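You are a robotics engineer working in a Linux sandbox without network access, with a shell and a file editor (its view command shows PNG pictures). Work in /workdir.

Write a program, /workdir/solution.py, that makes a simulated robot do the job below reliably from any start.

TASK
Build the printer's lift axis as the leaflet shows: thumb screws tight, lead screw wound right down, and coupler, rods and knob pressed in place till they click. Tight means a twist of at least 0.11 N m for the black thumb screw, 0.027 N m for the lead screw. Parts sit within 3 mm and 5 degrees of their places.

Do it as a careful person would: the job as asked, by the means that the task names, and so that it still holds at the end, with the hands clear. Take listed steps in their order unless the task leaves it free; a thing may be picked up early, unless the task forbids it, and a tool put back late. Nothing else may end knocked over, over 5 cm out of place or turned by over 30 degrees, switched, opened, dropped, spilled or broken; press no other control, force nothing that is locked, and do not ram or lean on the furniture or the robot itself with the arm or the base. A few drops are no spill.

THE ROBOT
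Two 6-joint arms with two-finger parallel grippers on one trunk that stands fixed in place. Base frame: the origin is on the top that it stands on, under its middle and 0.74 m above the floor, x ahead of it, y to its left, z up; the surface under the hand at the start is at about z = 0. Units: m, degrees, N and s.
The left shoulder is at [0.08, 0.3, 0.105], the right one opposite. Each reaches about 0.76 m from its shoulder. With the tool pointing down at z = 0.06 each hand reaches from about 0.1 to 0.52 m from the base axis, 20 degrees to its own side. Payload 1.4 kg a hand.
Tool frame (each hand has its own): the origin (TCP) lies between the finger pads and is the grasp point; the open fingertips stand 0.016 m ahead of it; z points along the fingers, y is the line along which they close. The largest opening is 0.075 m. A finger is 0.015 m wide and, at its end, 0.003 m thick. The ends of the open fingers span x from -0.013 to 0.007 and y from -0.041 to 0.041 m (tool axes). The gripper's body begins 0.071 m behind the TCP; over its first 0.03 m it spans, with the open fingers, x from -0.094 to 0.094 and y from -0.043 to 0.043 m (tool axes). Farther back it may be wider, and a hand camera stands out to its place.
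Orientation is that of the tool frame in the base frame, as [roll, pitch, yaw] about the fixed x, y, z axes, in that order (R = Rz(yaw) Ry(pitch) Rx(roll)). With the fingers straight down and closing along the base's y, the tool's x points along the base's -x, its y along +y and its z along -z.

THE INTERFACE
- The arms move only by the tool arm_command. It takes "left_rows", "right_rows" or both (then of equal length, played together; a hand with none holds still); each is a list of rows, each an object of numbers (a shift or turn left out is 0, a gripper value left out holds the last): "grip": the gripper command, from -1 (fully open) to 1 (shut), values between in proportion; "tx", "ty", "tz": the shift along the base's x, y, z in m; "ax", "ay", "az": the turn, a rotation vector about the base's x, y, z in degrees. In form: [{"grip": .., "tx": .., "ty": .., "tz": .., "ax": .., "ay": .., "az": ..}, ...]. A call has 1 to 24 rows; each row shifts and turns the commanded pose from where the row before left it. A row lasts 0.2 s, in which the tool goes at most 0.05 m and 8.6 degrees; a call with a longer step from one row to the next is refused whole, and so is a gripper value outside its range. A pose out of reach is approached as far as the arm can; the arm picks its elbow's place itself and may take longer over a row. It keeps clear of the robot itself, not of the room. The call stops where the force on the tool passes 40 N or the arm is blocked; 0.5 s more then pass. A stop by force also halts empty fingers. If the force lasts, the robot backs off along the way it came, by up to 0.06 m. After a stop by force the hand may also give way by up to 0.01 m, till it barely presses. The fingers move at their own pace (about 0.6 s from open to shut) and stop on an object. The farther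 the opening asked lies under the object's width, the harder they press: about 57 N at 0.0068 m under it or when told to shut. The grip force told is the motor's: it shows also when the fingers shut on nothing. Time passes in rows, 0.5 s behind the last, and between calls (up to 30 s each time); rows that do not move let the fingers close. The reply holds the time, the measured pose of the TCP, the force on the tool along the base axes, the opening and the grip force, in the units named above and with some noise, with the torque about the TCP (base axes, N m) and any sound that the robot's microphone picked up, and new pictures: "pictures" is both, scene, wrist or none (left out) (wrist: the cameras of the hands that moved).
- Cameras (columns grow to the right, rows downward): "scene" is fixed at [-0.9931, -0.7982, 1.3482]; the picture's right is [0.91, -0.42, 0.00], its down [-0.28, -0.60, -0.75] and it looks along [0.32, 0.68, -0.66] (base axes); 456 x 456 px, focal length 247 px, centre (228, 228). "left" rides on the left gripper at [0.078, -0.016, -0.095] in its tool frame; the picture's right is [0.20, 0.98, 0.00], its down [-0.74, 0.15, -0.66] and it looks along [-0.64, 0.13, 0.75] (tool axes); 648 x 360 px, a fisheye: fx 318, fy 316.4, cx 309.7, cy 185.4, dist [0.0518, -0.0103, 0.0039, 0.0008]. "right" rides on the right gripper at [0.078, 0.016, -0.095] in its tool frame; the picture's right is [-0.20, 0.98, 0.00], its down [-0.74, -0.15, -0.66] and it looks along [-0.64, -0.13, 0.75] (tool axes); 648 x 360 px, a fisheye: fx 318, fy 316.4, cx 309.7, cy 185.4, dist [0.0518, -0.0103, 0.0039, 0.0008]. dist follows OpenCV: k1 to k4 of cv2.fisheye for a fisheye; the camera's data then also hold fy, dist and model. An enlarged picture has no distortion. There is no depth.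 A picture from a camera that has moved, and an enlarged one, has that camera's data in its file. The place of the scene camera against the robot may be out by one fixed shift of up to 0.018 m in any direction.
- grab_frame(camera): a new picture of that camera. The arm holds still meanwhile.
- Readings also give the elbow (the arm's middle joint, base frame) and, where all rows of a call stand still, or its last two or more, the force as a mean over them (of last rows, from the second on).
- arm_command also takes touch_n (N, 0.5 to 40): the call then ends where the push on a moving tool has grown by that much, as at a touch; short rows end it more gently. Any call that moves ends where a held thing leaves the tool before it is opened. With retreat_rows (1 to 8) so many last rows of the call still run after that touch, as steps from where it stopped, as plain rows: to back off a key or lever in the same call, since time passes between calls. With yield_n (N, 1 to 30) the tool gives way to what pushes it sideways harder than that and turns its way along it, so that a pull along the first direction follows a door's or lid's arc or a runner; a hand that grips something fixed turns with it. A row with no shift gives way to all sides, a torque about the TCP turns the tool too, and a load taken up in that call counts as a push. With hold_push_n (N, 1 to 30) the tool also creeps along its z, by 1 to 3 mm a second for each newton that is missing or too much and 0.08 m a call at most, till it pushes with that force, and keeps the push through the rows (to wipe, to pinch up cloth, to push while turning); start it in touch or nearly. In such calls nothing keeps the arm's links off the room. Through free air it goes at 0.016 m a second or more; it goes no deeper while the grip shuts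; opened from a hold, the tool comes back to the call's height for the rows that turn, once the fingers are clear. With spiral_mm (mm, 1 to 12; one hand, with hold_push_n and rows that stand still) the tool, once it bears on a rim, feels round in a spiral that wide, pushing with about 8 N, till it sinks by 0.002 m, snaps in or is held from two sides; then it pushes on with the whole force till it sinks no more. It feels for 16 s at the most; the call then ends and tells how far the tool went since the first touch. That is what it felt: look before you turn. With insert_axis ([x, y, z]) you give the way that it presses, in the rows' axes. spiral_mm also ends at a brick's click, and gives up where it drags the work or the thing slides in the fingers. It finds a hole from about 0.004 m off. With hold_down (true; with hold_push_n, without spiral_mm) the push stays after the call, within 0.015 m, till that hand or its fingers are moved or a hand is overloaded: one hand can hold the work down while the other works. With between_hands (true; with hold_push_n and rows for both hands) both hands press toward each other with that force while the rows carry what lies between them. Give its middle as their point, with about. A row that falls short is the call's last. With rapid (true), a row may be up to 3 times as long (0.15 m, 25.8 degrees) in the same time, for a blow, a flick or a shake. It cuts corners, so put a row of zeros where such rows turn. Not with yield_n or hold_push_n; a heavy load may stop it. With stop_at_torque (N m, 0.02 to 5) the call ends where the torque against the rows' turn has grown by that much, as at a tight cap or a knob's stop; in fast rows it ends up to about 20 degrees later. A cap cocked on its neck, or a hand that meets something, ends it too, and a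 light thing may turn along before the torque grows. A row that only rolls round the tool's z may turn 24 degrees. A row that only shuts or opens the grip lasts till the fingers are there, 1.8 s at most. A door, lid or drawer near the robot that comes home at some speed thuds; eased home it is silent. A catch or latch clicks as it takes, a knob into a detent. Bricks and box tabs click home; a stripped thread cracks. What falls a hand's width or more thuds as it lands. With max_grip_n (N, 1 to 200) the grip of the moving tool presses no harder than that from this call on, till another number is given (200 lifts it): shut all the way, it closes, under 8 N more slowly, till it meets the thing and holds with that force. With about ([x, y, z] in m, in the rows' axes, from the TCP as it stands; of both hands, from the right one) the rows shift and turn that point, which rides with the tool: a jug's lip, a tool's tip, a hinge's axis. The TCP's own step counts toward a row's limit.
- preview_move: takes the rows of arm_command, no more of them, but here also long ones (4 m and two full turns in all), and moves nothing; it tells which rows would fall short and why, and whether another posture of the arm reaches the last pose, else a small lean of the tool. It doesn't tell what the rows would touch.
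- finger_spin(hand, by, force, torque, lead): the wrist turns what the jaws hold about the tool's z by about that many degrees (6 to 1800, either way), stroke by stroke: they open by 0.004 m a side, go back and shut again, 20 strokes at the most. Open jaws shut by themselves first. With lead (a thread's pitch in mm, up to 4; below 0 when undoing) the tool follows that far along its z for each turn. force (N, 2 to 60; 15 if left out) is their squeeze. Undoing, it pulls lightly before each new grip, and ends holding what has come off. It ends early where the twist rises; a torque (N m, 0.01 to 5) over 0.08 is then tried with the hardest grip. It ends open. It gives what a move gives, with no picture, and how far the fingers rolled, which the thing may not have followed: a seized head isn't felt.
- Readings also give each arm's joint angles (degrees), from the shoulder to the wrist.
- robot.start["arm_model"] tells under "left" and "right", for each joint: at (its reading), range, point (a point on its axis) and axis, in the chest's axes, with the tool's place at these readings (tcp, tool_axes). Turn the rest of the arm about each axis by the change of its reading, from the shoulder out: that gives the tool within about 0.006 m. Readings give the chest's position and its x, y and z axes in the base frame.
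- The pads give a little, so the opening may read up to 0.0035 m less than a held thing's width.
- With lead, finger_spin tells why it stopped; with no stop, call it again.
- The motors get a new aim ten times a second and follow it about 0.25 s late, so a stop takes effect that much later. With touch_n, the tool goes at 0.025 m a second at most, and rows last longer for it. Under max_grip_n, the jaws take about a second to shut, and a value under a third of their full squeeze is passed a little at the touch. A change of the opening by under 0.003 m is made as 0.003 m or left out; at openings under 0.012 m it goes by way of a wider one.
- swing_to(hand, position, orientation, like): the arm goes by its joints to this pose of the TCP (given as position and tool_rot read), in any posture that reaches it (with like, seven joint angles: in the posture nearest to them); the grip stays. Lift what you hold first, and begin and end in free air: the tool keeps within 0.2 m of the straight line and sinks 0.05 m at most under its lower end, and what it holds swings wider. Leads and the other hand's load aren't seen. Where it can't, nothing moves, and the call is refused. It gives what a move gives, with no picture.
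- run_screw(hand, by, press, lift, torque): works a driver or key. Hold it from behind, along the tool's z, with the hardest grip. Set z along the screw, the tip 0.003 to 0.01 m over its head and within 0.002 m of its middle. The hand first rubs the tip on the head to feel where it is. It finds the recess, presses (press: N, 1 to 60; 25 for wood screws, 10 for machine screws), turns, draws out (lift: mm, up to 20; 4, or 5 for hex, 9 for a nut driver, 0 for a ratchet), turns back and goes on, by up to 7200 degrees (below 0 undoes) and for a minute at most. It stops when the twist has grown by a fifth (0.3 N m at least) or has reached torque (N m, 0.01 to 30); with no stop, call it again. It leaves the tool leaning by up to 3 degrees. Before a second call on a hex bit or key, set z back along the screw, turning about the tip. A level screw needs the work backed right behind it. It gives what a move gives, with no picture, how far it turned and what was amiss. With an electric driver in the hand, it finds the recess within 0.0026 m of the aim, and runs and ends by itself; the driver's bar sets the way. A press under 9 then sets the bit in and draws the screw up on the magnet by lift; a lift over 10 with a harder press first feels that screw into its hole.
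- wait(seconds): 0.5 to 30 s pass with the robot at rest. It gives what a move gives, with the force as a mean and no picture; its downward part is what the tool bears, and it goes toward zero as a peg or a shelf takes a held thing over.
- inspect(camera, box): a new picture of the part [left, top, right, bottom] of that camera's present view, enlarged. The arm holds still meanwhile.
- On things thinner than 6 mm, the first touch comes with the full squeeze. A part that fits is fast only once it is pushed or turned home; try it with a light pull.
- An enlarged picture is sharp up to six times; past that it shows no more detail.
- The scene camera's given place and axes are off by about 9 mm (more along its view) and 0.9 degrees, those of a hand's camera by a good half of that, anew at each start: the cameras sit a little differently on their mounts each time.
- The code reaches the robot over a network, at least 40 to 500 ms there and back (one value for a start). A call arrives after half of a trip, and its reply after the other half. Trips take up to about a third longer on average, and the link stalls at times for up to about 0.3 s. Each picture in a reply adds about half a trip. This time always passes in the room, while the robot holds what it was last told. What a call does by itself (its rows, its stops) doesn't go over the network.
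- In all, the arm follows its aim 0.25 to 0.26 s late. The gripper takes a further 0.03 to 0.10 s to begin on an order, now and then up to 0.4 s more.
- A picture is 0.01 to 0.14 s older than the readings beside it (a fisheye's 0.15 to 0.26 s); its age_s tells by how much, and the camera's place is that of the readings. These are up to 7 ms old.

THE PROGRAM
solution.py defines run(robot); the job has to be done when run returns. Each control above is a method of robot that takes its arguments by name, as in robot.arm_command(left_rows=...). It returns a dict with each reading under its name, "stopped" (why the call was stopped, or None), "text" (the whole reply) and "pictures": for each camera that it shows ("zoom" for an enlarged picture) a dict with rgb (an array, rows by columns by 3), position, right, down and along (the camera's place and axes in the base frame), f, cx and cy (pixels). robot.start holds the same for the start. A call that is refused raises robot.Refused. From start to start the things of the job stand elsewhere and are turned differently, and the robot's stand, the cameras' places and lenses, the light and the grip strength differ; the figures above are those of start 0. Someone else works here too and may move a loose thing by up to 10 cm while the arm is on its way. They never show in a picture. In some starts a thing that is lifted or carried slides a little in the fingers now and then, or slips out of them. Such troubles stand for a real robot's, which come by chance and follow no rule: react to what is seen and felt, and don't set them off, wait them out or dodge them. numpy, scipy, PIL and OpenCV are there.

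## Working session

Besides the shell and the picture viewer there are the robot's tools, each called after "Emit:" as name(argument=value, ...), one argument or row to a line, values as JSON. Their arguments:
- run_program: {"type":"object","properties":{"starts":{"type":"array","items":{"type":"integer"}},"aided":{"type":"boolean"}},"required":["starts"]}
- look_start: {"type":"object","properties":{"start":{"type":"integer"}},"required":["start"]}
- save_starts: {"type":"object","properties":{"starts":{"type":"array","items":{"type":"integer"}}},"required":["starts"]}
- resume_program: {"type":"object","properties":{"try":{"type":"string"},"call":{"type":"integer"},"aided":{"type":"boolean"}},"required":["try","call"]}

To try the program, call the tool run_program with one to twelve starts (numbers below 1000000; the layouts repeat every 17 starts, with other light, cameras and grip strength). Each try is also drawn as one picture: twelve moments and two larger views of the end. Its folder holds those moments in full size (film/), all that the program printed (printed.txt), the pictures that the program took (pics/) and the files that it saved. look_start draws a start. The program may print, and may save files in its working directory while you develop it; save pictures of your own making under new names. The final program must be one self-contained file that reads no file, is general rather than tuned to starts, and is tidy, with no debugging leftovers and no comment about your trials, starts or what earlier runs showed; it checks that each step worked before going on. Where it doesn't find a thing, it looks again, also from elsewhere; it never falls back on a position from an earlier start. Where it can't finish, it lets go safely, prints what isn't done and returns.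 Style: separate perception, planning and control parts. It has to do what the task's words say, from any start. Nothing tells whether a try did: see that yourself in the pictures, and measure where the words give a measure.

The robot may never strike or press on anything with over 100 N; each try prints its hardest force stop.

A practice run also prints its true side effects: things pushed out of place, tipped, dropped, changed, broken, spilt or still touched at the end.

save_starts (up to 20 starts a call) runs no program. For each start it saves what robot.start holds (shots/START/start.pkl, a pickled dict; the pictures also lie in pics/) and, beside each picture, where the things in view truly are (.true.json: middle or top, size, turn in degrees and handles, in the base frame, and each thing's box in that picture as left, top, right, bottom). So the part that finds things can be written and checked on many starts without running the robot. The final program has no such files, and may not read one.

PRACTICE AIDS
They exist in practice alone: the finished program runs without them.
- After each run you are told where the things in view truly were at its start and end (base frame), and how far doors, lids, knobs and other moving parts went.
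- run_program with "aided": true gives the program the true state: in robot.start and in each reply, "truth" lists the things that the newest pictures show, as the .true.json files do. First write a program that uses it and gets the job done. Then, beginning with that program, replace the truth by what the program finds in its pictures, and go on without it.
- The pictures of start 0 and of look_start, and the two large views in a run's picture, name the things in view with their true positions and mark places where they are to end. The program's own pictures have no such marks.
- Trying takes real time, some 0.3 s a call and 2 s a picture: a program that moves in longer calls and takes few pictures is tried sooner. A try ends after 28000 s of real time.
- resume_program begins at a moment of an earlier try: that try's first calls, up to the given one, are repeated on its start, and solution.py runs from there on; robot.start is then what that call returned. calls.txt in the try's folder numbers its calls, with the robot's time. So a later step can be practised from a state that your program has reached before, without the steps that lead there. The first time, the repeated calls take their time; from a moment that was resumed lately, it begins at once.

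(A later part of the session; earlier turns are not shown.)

```bash
cd /workdir; cut -c1-220 runs/024_start3/log.txt | head -120
```

```text
[8 11] fit#0 right right sup 0.98 n 180 surprise 2.3  [ 2.4  3.  -5.8  0.3  0.5  0.1]
[11 13] identify name=foot merits=[(0.87, 0, 100), (0.18, 0, 101), (0.09, 0, 129), (0.06, 0, 58)]
[11 13] fit#1 right foot sup 0.89 n 459 surprise 3.1  [12.1  6.1 12.4 -4.5 -0.4 -0. ]
[14 16] fit#2 right foot sup 0.90 n 229 surprise 0.8  [-1.1  0.7  0.8 -0.   0.   0.1]
[17 19] fit#3 right foot sup 0.69 n 319 surprise 2.5  [ 2.8  1.2  2.5  0.3 -0.2 -0.3]
[22 25] fit#4 right foot sup 0.77 n 495 surprise 2.8  [-5.9 -1.2  1.7 -0.3  0.1 -0. ]
[25 27] fit#5 right foot sup 0.70 n 270 surprise 2.4  [-1.7 -0.7 -2.1  0.3  0.2  0. ]
[29 36] fit#6 right foot sup 0.75 n 420 surprise 1.5  [ 0.9  3.1  0.2  0.3 -0.2  0. ]
[33 44] fit#7 left left sup 0.87 n 180 surprise 1.2  [ 2.5  2.   0.7 -0.  -0.3 -0.3]
[38 49] fit#8 left foot sup 0.82 n 474 surprise 1.5  [-4.1 -0.4  2.5  1.8  0.9  0.3]
[41 52] fit#9 left foot sup 0.72 n 393 surprise 2.0  [ 1.5 -1.7  2.4  0.3  0.1  0.3]
[46 58] fit#10 left foot sup 0.75 n 429 surprise 2.1  [ 3.5 -2.  -6.6 -0.2 -1.   0. ]
[49 60] fit#11 left foot sup 0.60 n 370 surprise 3.9  [-3.   3.5 -3.8  0.5  0.  -0.2]
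[53 69] fit#12 left foot sup 0.63 n 408 surprise 1.7  [ 0.3  0.8  1.8  0.1  0.3 -0. ]
[57 82] fit#13 left foot sup 0.64 n 414 surprise 2.6  [ 0.7  1.2 -3.3  0.3 -0.5  0.1]
[59 86] fit#14 left foot sup 0.88 n 401 surprise 3.2  [-1.7 -0.4 -0.7 -0.2 -0.  -0.1]
[61 91] fit#15 left foot sup 0.71 n 459 surprise 2.4  [-1.3  1.2  0.1  0.3  0.1  0. ]
[67 107] fit#16 right foot sup 0.83 n 369 surprise 2.3  [-1.   1.7 -1.2  0.3  0.4 -0.1]
[69 110] fit#17 right foot sup 0.87 n 455 surprise 1.2  [-0.4  0.7 -0.3  0.1  0.1 -0. ]
[73 119] identify name=strap merits=[(0.86, 0, -3), (0.85, 0, -3), (0.84, 0, 177), (0.17, 0, 24)]
[73 119] fit#18 left strap sup 0.89 n 237 surprise 1.0  [ 0.9  0.9  0.2 -0.1 -0.2 -0. ]
[75 122] identify name=knob merits=[(0.65, 0, 0), (0.64, 180, 180), (0.3, 90, 26), (0.29, 90, -6)]
[75 122] fit#19 left knob sup 0.72 n 147 surprise 0.3  [ 0.1 -0.8 -0.1  0.   0.  -0. ]
[78 125] identify name=sleeve 2 merits=[(0.86, 180, 180), (0.86, 0, 0), (0.25, 90, -100), (0.23, 90, 79)]
[78 125] fit#20 left sleeve 2 sup 0.94 n 167 surprise 1.4  [-0.8  0.6 -0.3  0.2  0.2  0. ]
[81 129] identify name=coupler merits=[(0.59, 90, -78), (0.59, 90, -79), (0.58, 90, 102), (0.58, 90, 102)]
[81 129] fit#21 left coupler sup 0.58 n 154 surprise 1.7  [ 0.  -0.3  0.8  0.6  1.8 -0. ]
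[83 132] identify name=motor merits=[(0.79, 0, 6), (0.79, 0, 6), (0.22, 0, 70)]
[83 132] fit#22 left motor sup 0.82 n 439 surprise 3.2  [ 0.4 -0.2 -1.9  0.1 -0.2 -0.1]
[88 144] identify name=bushing 1 merits=[(0.85, 0, 0), (0.35, 180, 180), (0.33, 78, -113), (0.27, 78, -171)]
[88 144] fit#23 right bushing 1 sup 0.93 n 153 surprise 1.7  [ 0.8  0.6 -1.1  0.   0.1  0. ]
[90 148] identify name=top block merits=[(0.56, 0, 178), (0.56, 0, -2), (0.56, 0, -2), (0.26, 0, 131)]
[90 148] fit#24 right top block sup 0.60 n 212 surprise 1.9  [ 0.5  1.8 -1.  -0.1  0.1  0. ]
[92 150] identify name=bushing 2 merits=[(0.87, 0, 0), (0.34, 90, 9), (0.3, 90, 3), (0.3, 78, 20)]
[92 150] fit#25 right bushing 2 sup 0.95 n 166 surprise 0.7  [ 1.7  0.9 -0.2 -0.   0.1  0. ]
[94 153] identify name=sleeve 1 merits=[(0.84, 180, 180), (0.84, 0, 0), (0.23, 90, -16), (0.19, 90, 164)]
[94 153] fit#26 right sleeve 1 sup 0.92 n 167 surprise 0.6  [-2.3  0.9 -0.   0.  -0.1 -0. ]
[96 156] identify name=stand merits=[(0.81, 0, 0), (0.28, 0, 177), (0.23, 0, 4), (0.15, 0, 124)]
[96 156] fit#27 right stand sup 0.84 n 411 surprise 2.1  [  3.7 -10.3   0.7  -0.1   0.   -0. ]
[98 159] identify name=carriage merits=[(0.77, 0, -1), (0.76, 0, 179), (0.76, 0, -1), (0.1, 0, 73)]
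[98 159] fit#28 right carriage sup 0.80 n 251 surprise 1.5  [-3.2 -1.6 -0.6 -0.1  0.1 -0. ]
[100 161] fit#29 right stand sup 0.77 n 429 surprise 1.0  [-0.1 -0.4  0.5 -0.1 -0.1 -0. ]
[100 161] choose name=rod 1 merits=[(0.02, 54), (0.17, 239), (0.36, 253), (0.63, 256), (0.59, 151)]
[100 161] fit#30 right rod 1 sup 0.63 n 137 surprise 2.5  [ 0.  -0.5 -1.7  0.2  0.  -0.1]
[100 161] choose name=rod 2 merits=[(0.0, 51), (0.16, 244), (0.35, 254), (0.58, 153)]
[100 161] fit#31 right rod 2 sup 0.61 n 80 surprise 2.6  [ 0.7 -0.2 -1.4 -0.4  0.4 -0.1]
[100 161] choose name=lead screw merits=[(0.02, 50), (0.11, 170), (0.8, 170)]
[100 161] fit#32 right lead screw sup 0.81 n 94 surprise 1.4  [-0.3  0.1 -0.5 -0.5  0.4 -0. ]
[100 161] choose name=screw 1 merits=[(0.2, 71), (0.85, 69)]
[100 161] fit#33 right screw 1 sup 0.84 n 107 surprise 1.5  [-0.2  0.1 -0.9  0.2 -0.1  0. ]
[100 161] choose name=screw 2 merits=[(0.18, 71)]
[100 161] fit#34 right screw 2 sup 0.17 n 105 surprise 1.9 BAD [-0.  -0.4  1.   0.5  0.2  0. ]
[103 168] identify name=screw 2 merits=[(0.39, 90, -52), (0.38, 90, -42), (0.38, 74, 112), (0.37, 74, 180)]
[103 168] fit#35 left screw 2 sup 0.39 n 178 surprise 1.4 BAD [-0.1 -0.4  7.1  0.4 -0.6  0. ]
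[106 174] identify name=screw 2 merits=[(0.41, 90, 34), (0.4, 74, 174), (0.39, 74, -94), (0.37, 90, -86)]
[106 174] fit#36 left screw 2 sup 0.33 n 180 surprise 1.4 BAD [-0.3 -2.1  4.7 -1.5 -0.8  0. ]
[109 179] identify name=screw 2 merits=[(0.8, 90, 106), (0.78, 90, 106), (0.57, 74, 124), (0.55, 74, 103)]
[109 179] fit#37 right screw 2 sup 0.86 n 130 surprise 1.6  [ 1.3  3.6  2.8  0.8 -1.2  0.1]
[109 179] COMPARE foot [-1, 2, -1] 0/0 | carriage [-2, 1, 0] 0/0 | top block [-1, 3, 0] 0/0 | strap [-1, 1, 0] 0/0 | motor [1, 1, -1] 0/0 | knob [-1, 1, 0] 0/0 | coupler [-1, 0, -1] 91/90 | bushing 1 [-1, 2, 0] 0/0 | bus
[109 179] CHECKPOINT survey 109
```

```bash
cd /workdir/dev/src; cat a_geometry.py b_shapes.py b_tparts.py
```

```text
"""Builds the printer's lift axis with two arms, guided by the wrist cameras.

Parts of the program: geometry, models of the parts and the robot, perception,
planning, control, and the steps of the leaflet. Lengths are in m, angles in degrees.
"""
import copy
import itertools

import cv2
import numpy as np
from scipy.ndimage import distance_transform_edt, map_coordinates
from scipy.sparse.csgraph import dijkstra
from scipy.spatial import ConvexHull
from scipy.spatial.distance import cdist
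from scipy.spatial.transform import Rotation

# ======================================================================================
# Geometry
# ======================================================================================

MM = 0.001
X, Y, Z = np.eye(3)


def unit(v):
    v = np.asarray(v, float)
    return v / np.maximum(np.linalg.norm(v, axis=-1, keepdims=True), 1e-12)


def norm(v):
    return float(np.linalg.norm(v))


def wrap(angle, period=360.0):
    return (angle + period / 2) % period - period / 2


def heading(v):
    return float(np.degrees(np.arctan2(v[1], v[0])))


def angle_between(a, b):
    return float(np.degrees(np.arccos(np.clip(unit(a) @ unit(b), -1, 1))))


def frame(rotation=None, origin=None):
    T = np.eye(4)
    if rotation is not None:
        T[:3, :3] = rotation
    if origin is not None:
        T[:3, 3] = origin
    return T


def shift(x=0.0, y=0.0, z=0.0):
    return frame(origin=(x, y, z))


def turn(axis, angle):
    return frame(cv2.Rodrigues(unit(axis) * np.radians(angle))[0])


def inverse(T):
    return frame(T[:3, :3].T, -T[:3, :3].T @ T[:3, 3])


def apply(T, points):
    return np.asarray(points, float) @ T[:3, :3].T + T[:3, 3]


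def from_twist(d):
    """A frame from a shift and a rotation vector in radians."""
    return frame(cv2.Rodrigues(np.asarray(d[3:6], float))[0], d[:3])


def to_twist(T):
    R = T[:3, :3]
    w = np.array([R[2, 1] - R[1, 2], R[0, 2] - R[2, 0], R[1, 0] - R[0, 1]]) / 2
    cos = (R[0, 0] + R[1, 1] + R[2, 2] - 1) / 2
    if cos < -0.9:
        w = Rotation.from_matrix(R).as_rotvec()
    else:
        sin = np.sqrt(w @ w)
        w = w * (np.arctan2(sin, cos) / sin if sin > 1e-9 else 1.0)
    return np.concatenate([T[:3, 3], w])


def skew(v):
    return np.array([[0, -v[2], v[1]], [v[2], 0, -v[0]], [-v[1], v[0], 0.0]])


def adjoint(T):
    """Carries a twist from the axes of T into those of its parent."""
    A = np.zeros((6, 6))
    A[:3, :3] = A[3:, 3:] = T[:3, :3]
    A[:3, 3:] = skew(T[:3, 3]) @ T[:3, :3]
    return A


def spread(shifts, turns, about=(0, 0, 0)):
    """Covariance of a twist from its standard deviations in mm and in degrees about a point."""
    root = adjoint(shift(*about)) * np.r_[np.broadcast_to(shifts, 3) * MM, np.radians(np.broadcast_to(turns, 3))]
    return root @ root.T


def carried(T, covariance):
    """The covariance of a twist of T, in the axes of its parent."""
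    return adjoint(T) @ covariance @ adjoint(T).T


def on_table(x, y, yaw=0.0, z=0.0):
    return shift(x, y, z) @ turn(Z, yaw)


def yaw_of(T):
    return heading(T[:3, 0])


def lean_of(T):
    return angle_between(T[:3, 2], Z)


def moved(T, offset):
    """The frame T shifted along its parent's axes."""
    return frame(origin=offset) @ T


def between(A, B, share):
    """The frame that lies so far along the straight way from A to B."""
    return A @ from_twist(to_twist(inverse(A) @ B) * share)


def upright(T):
    """The frame T swung about its origin till its z points straight up."""
    axis = np.cross(T[:3, 2], Z)
    swing = turn(axis, lean_of(T)) if norm(axis) > 1e-9 else np.eye(4)
    return frame(swing[:3, :3] @ T[:3, :3], T[:3, 3])


# ======================================================================================
# Models of the parts
# ======================================================================================

class Solid:
    """A convex upright prism or cylinder; its sizes are given in mm."""

    def __init__(self, outline, z0, z1, colour, holes=(), under=(), bevel=0.4):
        self.circle = np.array(outline, float) * MM if np.ndim(outline) == 1 else None
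        self.outline = self.polygon(outline)
        self.holes = [(self.polygon(h), np.ndim(h) == 1, on_top) for on_top, these in ((True, holes), (False, under))
                      for h in these]
        self.z0, self.z1, self.bevel = z0 * MM, z1 * MM, bevel * MM
        self.colour = colour
        sides = np.roll(self.outline, -1, 0) - self.outline
        self.outward = unit(np.c_[sides[:, 1], -sides[:, 0], np.zeros(len(sides))])
        self.normals = np.vstack([self.outward, Z, -Z])
        self.offsets = np.r_[(self.outward[:, :2] * self.outline).sum(1), self.z1, -self.z0]

    @staticmethod
    def polygon(outline):
        if np.ndim(outline) == 2:
            return np.array(outline, float) * MM
        a = np.linspace(0, 2 * np.pi, 28, endpoint=False)
        return (np.array(outline[:2]) + outline[2] * np.c_[np.cos(a), np.sin(a)]) * MM

    def cast(self, eye, rays):
        """Distance along each ray to the solid (inf for a miss) and the face that is hit."""
        return cast_convex(self.normals, self.offsets, eye, rays)

    def in_hole(self, points, faces):
        inside = np.zeros(len(points), bool)
        for hole, _, on_top in self.holes:
            sides = np.roll(hole, -1, 0) - hole
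            d = points[:, None, :2] - hole
            inside |= (sides[:, 0] * d[..., 1] - sides[:, 1] * d[..., 0] > 0).all(1) & (
                faces == len(self.normals) - 1 - on_top)
        return inside

    def edges(self, eye, spacing):
        """Points and tangents on the edges that face the eye."""
        found = []
        top, bottom, cut = eye[2] > self.z1, eye[2] < self.z0, self.bevel / 2
        for z, seen in ((self.z1 - cut, top), (self.z0 + cut, bottom)):
            if self.circle is not None:
                p, t = along_circle(self.circle[:2], self.circle[2] - cut, z, spacing)
            else:
                p, t = along_polygon(self.outline, z, spacing)
                p -= cut * np.cross(t, Z)
            keep = seen | ((np.cross(t, Z) * (eye - p)).sum(1) > 0)
            found.append((p[keep], t[keep]))
        if self.circle is not None:
            to_eye = eye[:2] - self.circle[:2]
            half = np.arccos(min(1.0, self.circle[2] / max(norm(to_eye), 1e-6)))
            a = np.arctan2(to_eye[1], to_eye[0]) + np.array([-half, half])
            corners = self.circle[:2] + self.circle[2] * np.c_[np.cos(a), np.sin(a)]
        else:
            facing = self.outward @ eye > self.offsets[:-2]
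            corners = self.outline[facing != np.roll(facing, 1)]
        found += [along_line(np.r_[c, self.z0], np.r_[c, self.z1], spacing) for c in corners]
        for hole, is_round, on_top in self.holes:
            if top if on_top else bottom:
                z, centre = self.z1 - cut if on_top else self.z0 + cut, hole.mean(0)
                found.append(along_circle(centre, norm(hole[0] - centre), z, spacing) if is_round
                             else along_polygon(hole, z, spacing))
        return np.vstack([f[0] for f in found]), np.vstack([f[1] for f in found])


class Hull:
    """A convex body, given by its corners, that hides things from the camera."""

    def __init__(self, corners, colour):
        planes = np.unique(ConvexHull(corners).equations.round(7), axis=0)
        self.normals, self.offsets = planes[:, :3], -planes[:, 3]
        self.colour, self.holes = colour, ()

    def cast(self, eye, rays):
        return cast_convex(self.normals, self.offsets, eye, rays)


def cast_convex(normals, offsets, eye, rays):
    slope = rays @ normals.T
    t = (offsets - normals @ eye) / np.where(np.abs(slope) < 1e-9, 1e-9, slope)
    entering = np.where(slope < 0, t, -np.inf)
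    enter, leave = entering.max(1), np.where(slope >= 0, t, np.inf).min(1)
    return np.where((enter < leave) & (enter > 0), enter, np.inf), entering.argmax(1)


def along_line(a, b, spacing):
    n = max(1, int(round(norm(b - a) / spacing)))
    return a + np.outer((np.arange(n) + 0.5) / n, b - a), np.tile(unit(b - a), (n, 1))


def along_polygon(corners, z, spacing):
    lines = [along_line(np.r_[a, z], np.r_[b, z], spacing)
             for a, b in zip(corners, np.roll(corners, -1, 0))]
    return np.vstack([line[0] for line in lines]), np.vstack([line[1] for line in lines])


def along_circle(centre, radius, z, spacing):
    n = max(16, int(2 * np.pi * radius / spacing))
    a = (np.arange(n) + 0.5) * 2 * np.pi / n
    points = np.c_[centre[0] + radius * np.cos(a), centre[1] + radius * np.sin(a), np.full(n, z)]
    return points, np.c_[-np.sin(a), np.cos(a), np.zeros(n)]


def octagon(length, width, corner):
    a, b, c = length / 2, width / 2, corner
    return [(a, c - b), (a, b - c), (a - c, b), (c - a, b),
            (-a, b - c), (-a, c - b), (c - a, -b), (a - c, -b)]


def disc(diameter, x=0.0, y=0.0):
    return (x, y, diameter / 2)


def bar(colour, z0, z1, holes=()):
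    return Solid(octagon(116, 34, 8), z0, z1, colour, holes=holes, bevel=0.7)


POST_Y, ROD_X = 31.0, 42.0
SHAPES = {
    'foot': [Solid(octagon(150, 86, 6), 0, 6, 'dark', bevel=0.7),
             Solid(octagon(116, 54, 8), 6, 26, 'teal', bevel=0.7,
                   holes=[octagon(42.7, 42.7, 3.5), disc(10.5, ROD_X), disc(10.5, -ROD_X)]),
             *(Solid(disc(14, 0, y), 6, 44.5, 'teal', holes=[disc(5.6, 0, y)], bevel=0.7) for y in (POST_Y, -POST_Y))],
    'motor': [Solid(octagon(42, 42, 4), 0, 8.5, 'alloy'), Solid(octagon(41.8, 41.8, 6), 8.5, 29.6, 'dark'),
              Solid(octagon(42, 42, 4), 29.6, 38, 'alloy',
                    holes=[disc(3, x, y) for x in (-15.5, 15.5) for y in (-15.5, 15.5)]),
              Solid(disc(22.3), 38, 40, 'alloy'), Solid(disc(5), 40, 60, 'steel')],
    'strap': [Solid(octagon(78, 34, 7), 0, 8.2, 'orange', bevel=0.7,
                    holes=[disc(22.4), disc(5.2, POST_Y), disc(5.2, -POST_Y)])],
    'screw': [Solid(disc(4.8), 0, 16, 'steel'), Solid(disc(9.8), 16, 21, 'dark'), Solid(disc(16.7), 21, 32, 'dark')],
    'coupler': [Solid(disc(19), 0, 25, 'blue', bevel=0.8, holes=[disc(8.8)], under=[disc(5.6)])],
    'rod': [Solid(disc(10), 0, 159.7, 'steel'), Solid(disc(10.05), 159.7, 168.8, 'dark'),
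            Solid(disc(9.5), 168.8, 170, 'steel')],
    'sleeve': [Solid(disc(20), 0, 60, 'white', holes=[disc(11.8)], under=[disc(11.8)])],
    'carriage': [bar('orange', 0, 16, [disc(14.9, ROD_X), disc(14.9, -ROD_X)]),
                 Solid(disc(21.5), 16, 20.2, 'gold', holes=[disc(10.3)])],
    'bushing': [Solid(disc(14.8), 0, 15, 'gold'), Solid(disc(21), 15, 24, 'gold', holes=[disc(11.7)])],
    'lead screw': [Solid(disc(8), 0, 135, 'steel')],
    'top block': [bar('teal', 0, 18), Solid(disc(22), 18, 19, 'steel', holes=[disc(8.5)])],
    'knob': [Solid(disc(25.6), 0, 17, 'red')],
    'stand': [Solid(octagon(220, 42, 4), 0, 4.5, 'dark'),
              Solid(octagon(196, 25, 4), 4.5, 25.5, 'dark',
                    holes=[disc(11.5, 84), disc(11.5, 42), disc(9.3), disc(5.4, -42), disc(5.4, -84)])],
}


def kind_of(name):
    return name.rstrip(' 12')


def shape_of(name):
    return SHAPES[kind_of(name)]


def bounds(solids):
    """Lowest and highest corner of the box round the solids."""
    corners = np.vstack([np.c_[s.outline, np.full(len(s.outline), z)] for s in solids for z in (s.z0, s.z1)])
    return corners.min(0), corners.max(0)


def middle_of(name):
    return sum(bounds(shape_of(name))) / 2


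def corners_of(solids):
    return np.array(list(itertools.product(*np.array(bounds(solids)).T)))


def part_balls(name):
    """Balls (x, y, z, radius) that fill a part."""
    balls = []
    for solid in shape_of(name):
        low, high = bounds([solid])
        radius = float(np.clip((high - low).min() / 2, 0.004, 0.011))
        spans = [np.linspace(a + radius, b - radius, 1 + int((b - a) / radius / 2)) if b - a > 2.4 * radius
                 else [(a + b) / 2] for a, b in zip(low, high)]
        balls += [(*centre, radius) for centre in itertools.product(*spans)]
    return np.array(balls)


SYMMETRY = {'foot': 2, 'motor': 4, 'strap': 2, 'carriage': 2, 'top block': 2, 'stand': 2}


def symmetry_of(name):
    """How many turns about its upright axis leave a part the same; 0 for a round one."""
    return SYMMETRY.get(kind_of(name), 0)


def main_solid(name):
    return max(shape_of(name), key=lambda solid: np.prod(np.subtract(*bounds([solid])[::-1])))


def heart_of(name):
    return sum(bounds([main_solid(name)])) / 2


def reach_of(name):
    return float(np.linalg.norm(corners_of(shape_of(name)) - heart_of(name), axis=1).max())


def is_lying(pose):
    return 30 < lean_of(pose) < 150


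def yaws_of(name, rest, step_):
    """Turns about the vertical, so many degrees apart, that tell a part's poses in one way of resting apart."""
    if symmetry_of(name) or is_lying(rest):
        return np.arange(0, 360 / (symmetry_of(name) or 1), step_)
    return np.zeros(1)


def resting_poses(name):
    """The ways a part can rest on the table, as frames from the spot under its heart; upright first."""
    if symmetry_of(name):
        return [np.eye(4)]
    profile = np.array([(side * s.circle[2], z) for s in shape_of(name) for side in (-1, 1) for z in (s.z0, s.z1)])
    hull, poses = ConvexHull(profile), []
    for (out, up, offset), (a, b) in zip(hull.equations, hull.simplices):
        if out > -1e-6 and norm(profile[a] - profile[b]) > max(0.008, 0.3 * -offset, 0.1 * np.ptp(profile[:, 1])):
            T = shift(z=-offset) @ turn(Y, np.degrees(np.arctan2(out, -up)))
            poses.append(moved(T, -apply(T, heart_of(name)) * [1, 1, 0]))
    return sorted(poses, key=lean_of)
```

```bash
cd /workdir/dev/src; cat c_robot.py e_belief.py
```

```text
# ======================================================================================
# Model of the robot
# ======================================================================================

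HANDS = ('left', 'right')
SIDE = {'left': 1, 'right': -1}
OTHER = {'left': 'right', 'right': 'left'}
LINKS = np.array([[0.06, 0, 0.064], [0.02, 0, 0.041], [0, 0, 0.264], [-0.06, 0, 0.245],
                  [0, 0, 0.074], [0, 0, 0.035], [0.044, 0, 0.1314]])
JOINT_AXES = (2, 1, 1, 1, 0, 2)
LOWEST = np.array([-148.0, -88, 25, -88, -88, -118])
HIGHEST = np.array([173.0, 118, 175, 88, 88, 118])
DOWN = frame(np.diag([-1.0, 1.0, -1.0]))
FULL_OPENING = 0.0748
PINCH = np.array([-1.0, 0.0, 9.0]) * MM
STIFFNESS = np.radians([80.0, 80, 80, 10, 10, 10])


def camera_of(hand):
    return hand + ' camera'


def shoulder(hand):
    return np.array([LINKS[0, 0], 0.3 * SIDE[hand], 0.0])


def joints_of(hand, reported):
    """The six joint angles of the model from the seven of a reading."""
    q = np.array(reported, float)[[0, 1, 3, 4, 5, 6]] - [0, 0, 0, 0, 90, 0]
    return q * [-SIDE[hand], 1, 1, 1, -SIDE[hand], -SIDE[hand]]


def chain(hand, q):
    """Frames of the six joints and of the tool; q may hold many postures."""
    q = np.radians(q)
    frames = np.zeros(q.shape[:-1] + (7, 4, 4))
    frames[..., range(4), range(4)] = 1
    frames[..., :3, 3] = LINKS
    frames[..., 0, 1, 3] = shoulder(hand)[1]
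    for j, axis in enumerate(JOINT_AXES):
        a, b = (axis + 1) % 3, (axis + 2) % 3
        frames[..., j, a, a] = frames[..., j, b, b] = np.cos(q[..., j])
        frames[..., j, b, a] = np.sin(q[..., j])
        frames[..., j, a, b] = -frames[..., j, b, a]
    for j in range(1, 7):
        frames[..., j, :, :] = frames[..., j - 1, :, :] @ frames[..., j, :, :]
    return frames


def tool_at(hand, q):
    return chain(hand, q)[..., 6, :, :]


def joint_twists(frames):
    """How each joint (columns) moves the tool, as twists in the base frame."""
    axes = np.array([frames[j, :3, axis] for j, axis in enumerate(JOINT_AXES)])
    return np.c_[np.cross(frames[:6, :3, 3], axes), axes].T


def solve_joints(hand, T):
    """Joint angles for tool poses; NaN where the arm is too short."""
    R = T[..., :3, :3]
    wrist = T[..., :3, 3] - R @ (LINKS[5] + LINKS[6]) - shoulder(hand)
    base = np.arctan2(wrist[..., 1], wrist[..., 0])
    cos, sin = np.cos(base)[..., None], np.sin(base)[..., None]
    ahead, aside = cos * R[..., 0, :] + sin * R[..., 1, :], cos * R[..., 1, :] - sin * R[..., 0, :]
    pitch = np.arctan2(ahead[..., 2], R[..., 2, 2]) % (2 * np.pi)
    u = np.hypot(wrist[..., 0], wrist[..., 1]) - LINKS[1, 0] - LINKS[4, 2] * np.sin(pitch)
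    v = wrist[..., 2] - LINKS[0, 2] - LINKS[1, 2] - LINKS[4, 2] * np.cos(pitch)
    upper, fore = LINKS[2, 2], norm(LINKS[3])
    bend = (u * u + v * v - upper ** 2 - fore ** 2) / (2 * upper * fore)
    bend = np.arccos(np.where(np.abs(bend) < 1, bend, np.nan))
    lift = np.arctan2(u, v) - np.arctan2(fore * np.sin(bend), upper + fore * np.cos(bend))
    elbow = bend + np.arctan2(-LINKS[3, 0], LINKS[3, 2])
    return np.degrees(np.stack([base, lift, elbow, pitch - lift - elbow,
                                -np.arcsin(np.clip(aside[..., 2], -1, 1)),
                                np.arctan2(aside[..., 0], aside[..., 1])], -1))


def wrist_reach(q):
    """How far the wrist is ahead of the shoulder's upright axis; near that axis the arm can't be steered."""
    upper, fore, hand = np.radians(np.cumsum(q[..., 1:4], -1)).T
    return (LINKS[1, 0] + LINKS[2, 2] * np.sin(upper) + LINKS[3, 2] * np.sin(fore) + LINKS[3, 0] * np.cos(fore)
            + LINKS[4, 2] * np.sin(hand))


def weight_torques(frames, weights):
    """What weights (last joint that carries it, place, N) put on each joint, in N m."""
    torques = np.zeros(frames.shape[:-3] + (6,))
    for j, axis in enumerate(JOINT_AXES):
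        lever = sum(np.asarray(weight)[..., None] * (place - frames[..., j, :3, 3])
                    for joint, place, weight in weights if joint >= j)
        direction = frames[..., j, :3, axis]
        torques[..., j] = direction[..., 1] * lever[..., 0] - direction[..., 0] * lever[..., 1]
    return torques


def load_torques(frames, load):
    return weight_torques(frames, [(5, frames[..., 6, :3, :] @ np.r_[PINCH, 1], load)])


def gravity_torques(frames, load):
    at = frames[..., :3, 3]
    links = [(j, (at[..., j, :] + at[..., j + 1, :]) / 2, weight) for j, weight in ((1, 12.8), (2, 9.8), (3, 4.6))]
    return weight_torques(frames, links + [(4, at[..., 5, :], 3.6), (5, frames[..., 6, :3, :] @ [-0.04, 0, -0.09, 1], 6.9)]
                          ) + load_torques(frames, load)


def yielding(hand, q, load):
    """How far the soft joints give way to a downward force between the fingers, in degrees."""
    return load_torques(chain(hand, q), load) / STIFFNESS


# A finger's cross-sections in mm: z, far edge in x, and outer face from the pad's plane.
FINGER_SECTIONS = np.array([[16.6, -7.0, 2.9], [-9.3, -31.0, 7.5], [-47.7, -66.0, 23.6], [-62.0, -92.0, 23.6]])
FINGER_FACE = 5.0


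def finger_corners(opening, side, sections):
    return MM * np.array([[x, side * (y + opening / 2 / MM), z] for z, far, outer in sections
                          for x in (far, FINGER_FACE) for y in (0.0, outer)])


def finger_bodies(opening):
    return [Hull(finger_corners(opening, side, FINGER_SECTIONS[i:i + 2]), 'finger')
            for side in (-1, 1) for i in range(len(FINGER_SECTIONS) - 1)]


def finger_balls(opening):
    """Balls (x, y, z, radius) that fill the fingers, in the tool frame."""
    balls = []
    for z, count in ((14.6, 3), (9, 3), (2, 4), (-6, 4), (-15, 4), (-26, 4), (-39, 4), (-56, 5)):
        far, outer = (np.interp(-z, -FINGER_SECTIONS[:, 0], FINGER_SECTIONS[:, k]) for k in (1, 2))
        radius = max(2.0, outer / 2)
        for x in np.linspace(far + 0.8 * radius, FINGER_FACE - 0.8 * radius, count):
            balls += [(x, side * (opening / 2 / MM + outer / 2), z, radius) for side in (-1, 1)]
    return np.array(balls) * MM


def hand_balls(hand):
    """Balls that fill the gripper's body and its camera, in the tool frame."""
    aside = -16 * SIDE[hand]
    rails = [(x, y, -84, 14) for x in (-82, -58, -32, -6) for y in (-34, -12, 12, 34)]
    body = [(-44, 0, z, 36) for z in (-112, -145, -180)]
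    camera = [(x, aside, -108, 9) for x in (10, 30, 50)] + [(85, aside, -103, 22)]
    return np.array(rails + body + camera) * MM


# Balls that fill the arm: the joint whose frame they ride in, and (x, y, z, radius) in mm.
ARM_BALLS = [(0, [(0, 0, -30, 50), (20, 0, 41, 55)]),
             (1, [(0, 0, z, 42) for z in (70, 135, 200, 264)]),
             (2, [(-60, 0, z, 40) for z in (30, 100, 170, 245)]),
             (3, [(-55, 0, 30, 36), (-62, 0, 74, 40)])]


def arm_balls(frames, on_tool):
    """Balls of the whole arm at these frames, for one posture or many; on_tool come first."""
    groups = [(6, on_tool)] + [(joint, np.array(balls) * MM) for joint, balls in ARM_BALLS]
    centres = [balls[:, :3] @ np.swapaxes(frames[..., joint, :3, :3], -1, -2) + frames[..., joint, None, :3, 3]
               for joint, balls in groups]
    return np.concatenate(centres, -2), np.concatenate([balls[:, 3] for _, balls in groups])


class Belief:
    """A Kalman filter over the arms' errors and the poses of the cameras and parts.

    Each frame rides on a parent: the base, a hand or another part. An arm's stand is a little
    off its place, and a joint's true angle is its reading plus an offset, a sag under weight,
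    its play, and a rest that changes with posture.
    """

    JOINT_ERRORS = np.array([[1.5, 0.6, 0.6, 3.5, 3.5, 3.5], [0.0, 0.04, 0.06, 0.3, 0.4, 0.3],
                             [0.06, 0.03, 0.03, 0.05, 0.06, 0.06], [0.06, 0.04, 0.04, 0.07, 0.08, 0.1]])
    USUAL_ERRORS = np.array([np.zeros(6), [0.0, 0.06, 0.06, 0.45, 0.6, 0.2],
                             [-0.13, -0.02, -0.01, -0.02, -0.03, -0.05], np.zeros(6)])

    def __init__(self):
        self.covariance = np.zeros((0, 0))
        self.slots, self.parent, self.local = {}, {}, {}
        self.errors, self.reading, self.play, self.load = {}, {}, {}, {}
        for hand in HANDS:
            self.allot(hand, np.diag(self.JOINT_ERRORS.ravel() ** 2))
            self.errors[hand] = self.USUAL_ERRORS.copy()
            self.put(hand + ' stand', 'base', shift(*shoulder(hand)) @ turn(Y, -0.7), spread([16, 6, 6], [0.6, 0.7, 0.1]))
            self.play[hand], self.load[hand] = np.zeros(6), 0.0

    def allot(self, name, covariance):
        if name not in self.slots:
            size = len(self.covariance)
            self.slots[name] = slice(size, size + len(covariance))
            self.covariance = np.pad(self.covariance, (0, len(covariance)))
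        slot = self.slots[name]
        self.covariance[slot, :] = self.covariance[:, slot] = 0
        self.covariance[slot, slot] = covariance

    def put(self, name, parent, pose, covariance):
        self.allot(name, covariance)
        self.parent[name], self.local[name] = parent, pose

    def loosen(self, name, covariance):
        self.covariance[self.slots[name], self.slots[name]] += covariance

    def note_joints(self, hand, q, play=None):
        change = q - self.reading.get(hand, q)
        self.reading[hand] = q
        self.play[hand] = played(self.play[hand], change) if play is None else play
        kept = np.exp(-max(0.0, norm(change) - 0.2) / 60)
        rest = slice(self.slots[hand].stop - 6, self.slots[hand].stop)
        self.errors[hand][3] *= kept
        self.covariance[rest, :] *= kept
        self.covariance[:, rest] *= kept
        self.covariance[rest, rest] += (1 - kept ** 2) * np.diag(self.JOINT_ERRORS[3] ** 2)

    def factors(self, hand, q, play):
        ones = np.ones(np.shape(q))
        return np.stack([ones, gravity_torques(chain(hand, q), self.load[hand]), ones * play, ones], -2)

    def true_joints(self, hand):
        q = self.reading[hand]
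        return q + (self.factors(hand, q, self.play[hand]) * self.errors[hand]).sum(-2)

    def readings_for(self, hand, q, play=0.0):
        """What the joints read when they truly stand at q."""
        near = q - self.errors[hand][0]
        return q - (self.factors(hand, near, play) * self.errors[hand]).sum(-2)

    def camera_then(self, hand, q, play):
        """Where a hand's camera stood at earlier readings, by all that is known now."""
        true = q + (self.factors(hand, q, play) * self.errors[hand])[:3].sum(0)
        return self.frames(hand, true)[6] @ self.local[camera_of(hand)], self.frames(hand, true)

    def stand(self, hand):
        """Carries the arm from its drawn place to its true one."""
        return self.local[hand + ' stand'] @ shift(*-shoulder(hand))

    def frames(self, hand, q):
        return self.stand(hand) @ chain(hand, q)

    def solve(self, hand, poses):
        return solve_joints(hand, inverse(self.stand(hand)) @ poses)

    def locate(self, name):
        """A frame's pose in the base frame, and how the filter's state moves it."""
        if name == 'base':
            return np.eye(4), np.zeros((6, len(self.covariance)))
        if name in HANDS:
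            frames, J = self.frames(name, self.true_joints(name)), self.locate(name + ' stand')[1]
            factors = np.radians(self.factors(name, self.reading[name], self.play[name]))
            J[:, self.slots[name]] = np.hstack([joint_twists(frames) * f for f in factors])
            return frames[6], J
        T, J = self.locate(self.parent[name])
        T = T @ self.local[name]
        J[:, self.slots[name]] += adjoint(T)
        return T, J

    def pose(self, name):
        if name == 'base':
            return np.eye(4)
        if name in HANDS:
            return self.frames(name, self.true_joints(name))[6]
        return self.pose(self.parent[name]) @ self.local[name]

    def relative(self, a, b):
        """The pose of b in a, with its Jacobian and covariance as a twist in b's axes."""
        (Ta, Ja), (Tb, Jb) = self.locate(a), self.locate(b)
        J = adjoint(inverse(Tb)) @ (Jb - Ja)
        return inverse(Ta) @ Tb, J, J @ self.covariance @ J.T

    def reframe(self, name, change):
        """Moves a frame by a known change in its own axes."""
        self.local[name], slot, carry = self.local[name] @ change, self.slots[name], adjoint(inverse(change))
        self.covariance[slot, :] = carry @ self.covariance[slot, :]
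        self.covariance[:, slot] = self.covariance[:, slot] @ carry.T

    def snapshot(self):
        return copy.deepcopy(vars(self))

    def go_back(self, snapshot):
        vars(self).update(snapshot)

    def forget(self, name):
        self.parent.pop(name, None)
        self.local.pop(name, None)

    def parts(self):
        return [name for name in self.local if kind_of(name) in SHAPES]

    def held_by(self, hand):
        return next((name for name in self.parts() if self.parent[name] == hand), None)

    def hang(self, name, parent):
        """From now on the frame rides on another parent."""
        self.local[name], J, _ = self.relative(parent, name)
        self.parent[name] = parent
        change = np.eye(len(self.covariance))
        change[self.slots[name]] = J
        self.covariance = change @ self.covariance @ change.T

    def absorb(self, J, prior, twist, information):
        """Takes in a relative pose that evidence has moved by twist from a prior of that spread."""
        cross = self.covariance @ J.T
        step = cross @ np.linalg.solve(prior, twist)
        self.covariance -= cross @ np.linalg.solve(np.eye(6) + information @ prior, information) @ cross.T
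        self.covariance = (self.covariance + self.covariance.T) / 2
        for name, slot in self.slots.items():
            if name in HANDS:
                self.errors[name] = self.errors[name] + step[slot].reshape(4, 6)
            elif name in self.local:
                self.local[name] = self.local[name] @ from_twist(step[slot])

    def constrain(self, a, b, pose, information):
        """Takes in that b stands at this pose in a."""
        T, J, prior = self.relative(a, b)
        prior = prior + spread(0.01, 0.01)
        gain = prior @ np.linalg.solve(np.eye(6) + information @ prior, information)
        self.absorb(J, prior, gain @ to_twist(inverse(T) @ pose), information)


def played(play, change):
    """Where the links lie within their play, from -1 to 1, after the motors turn by change."""
    return np.clip(play + np.sign(change) * np.maximum(np.abs(change) - 0.05, 0) / 0.15, -1, 1)
```

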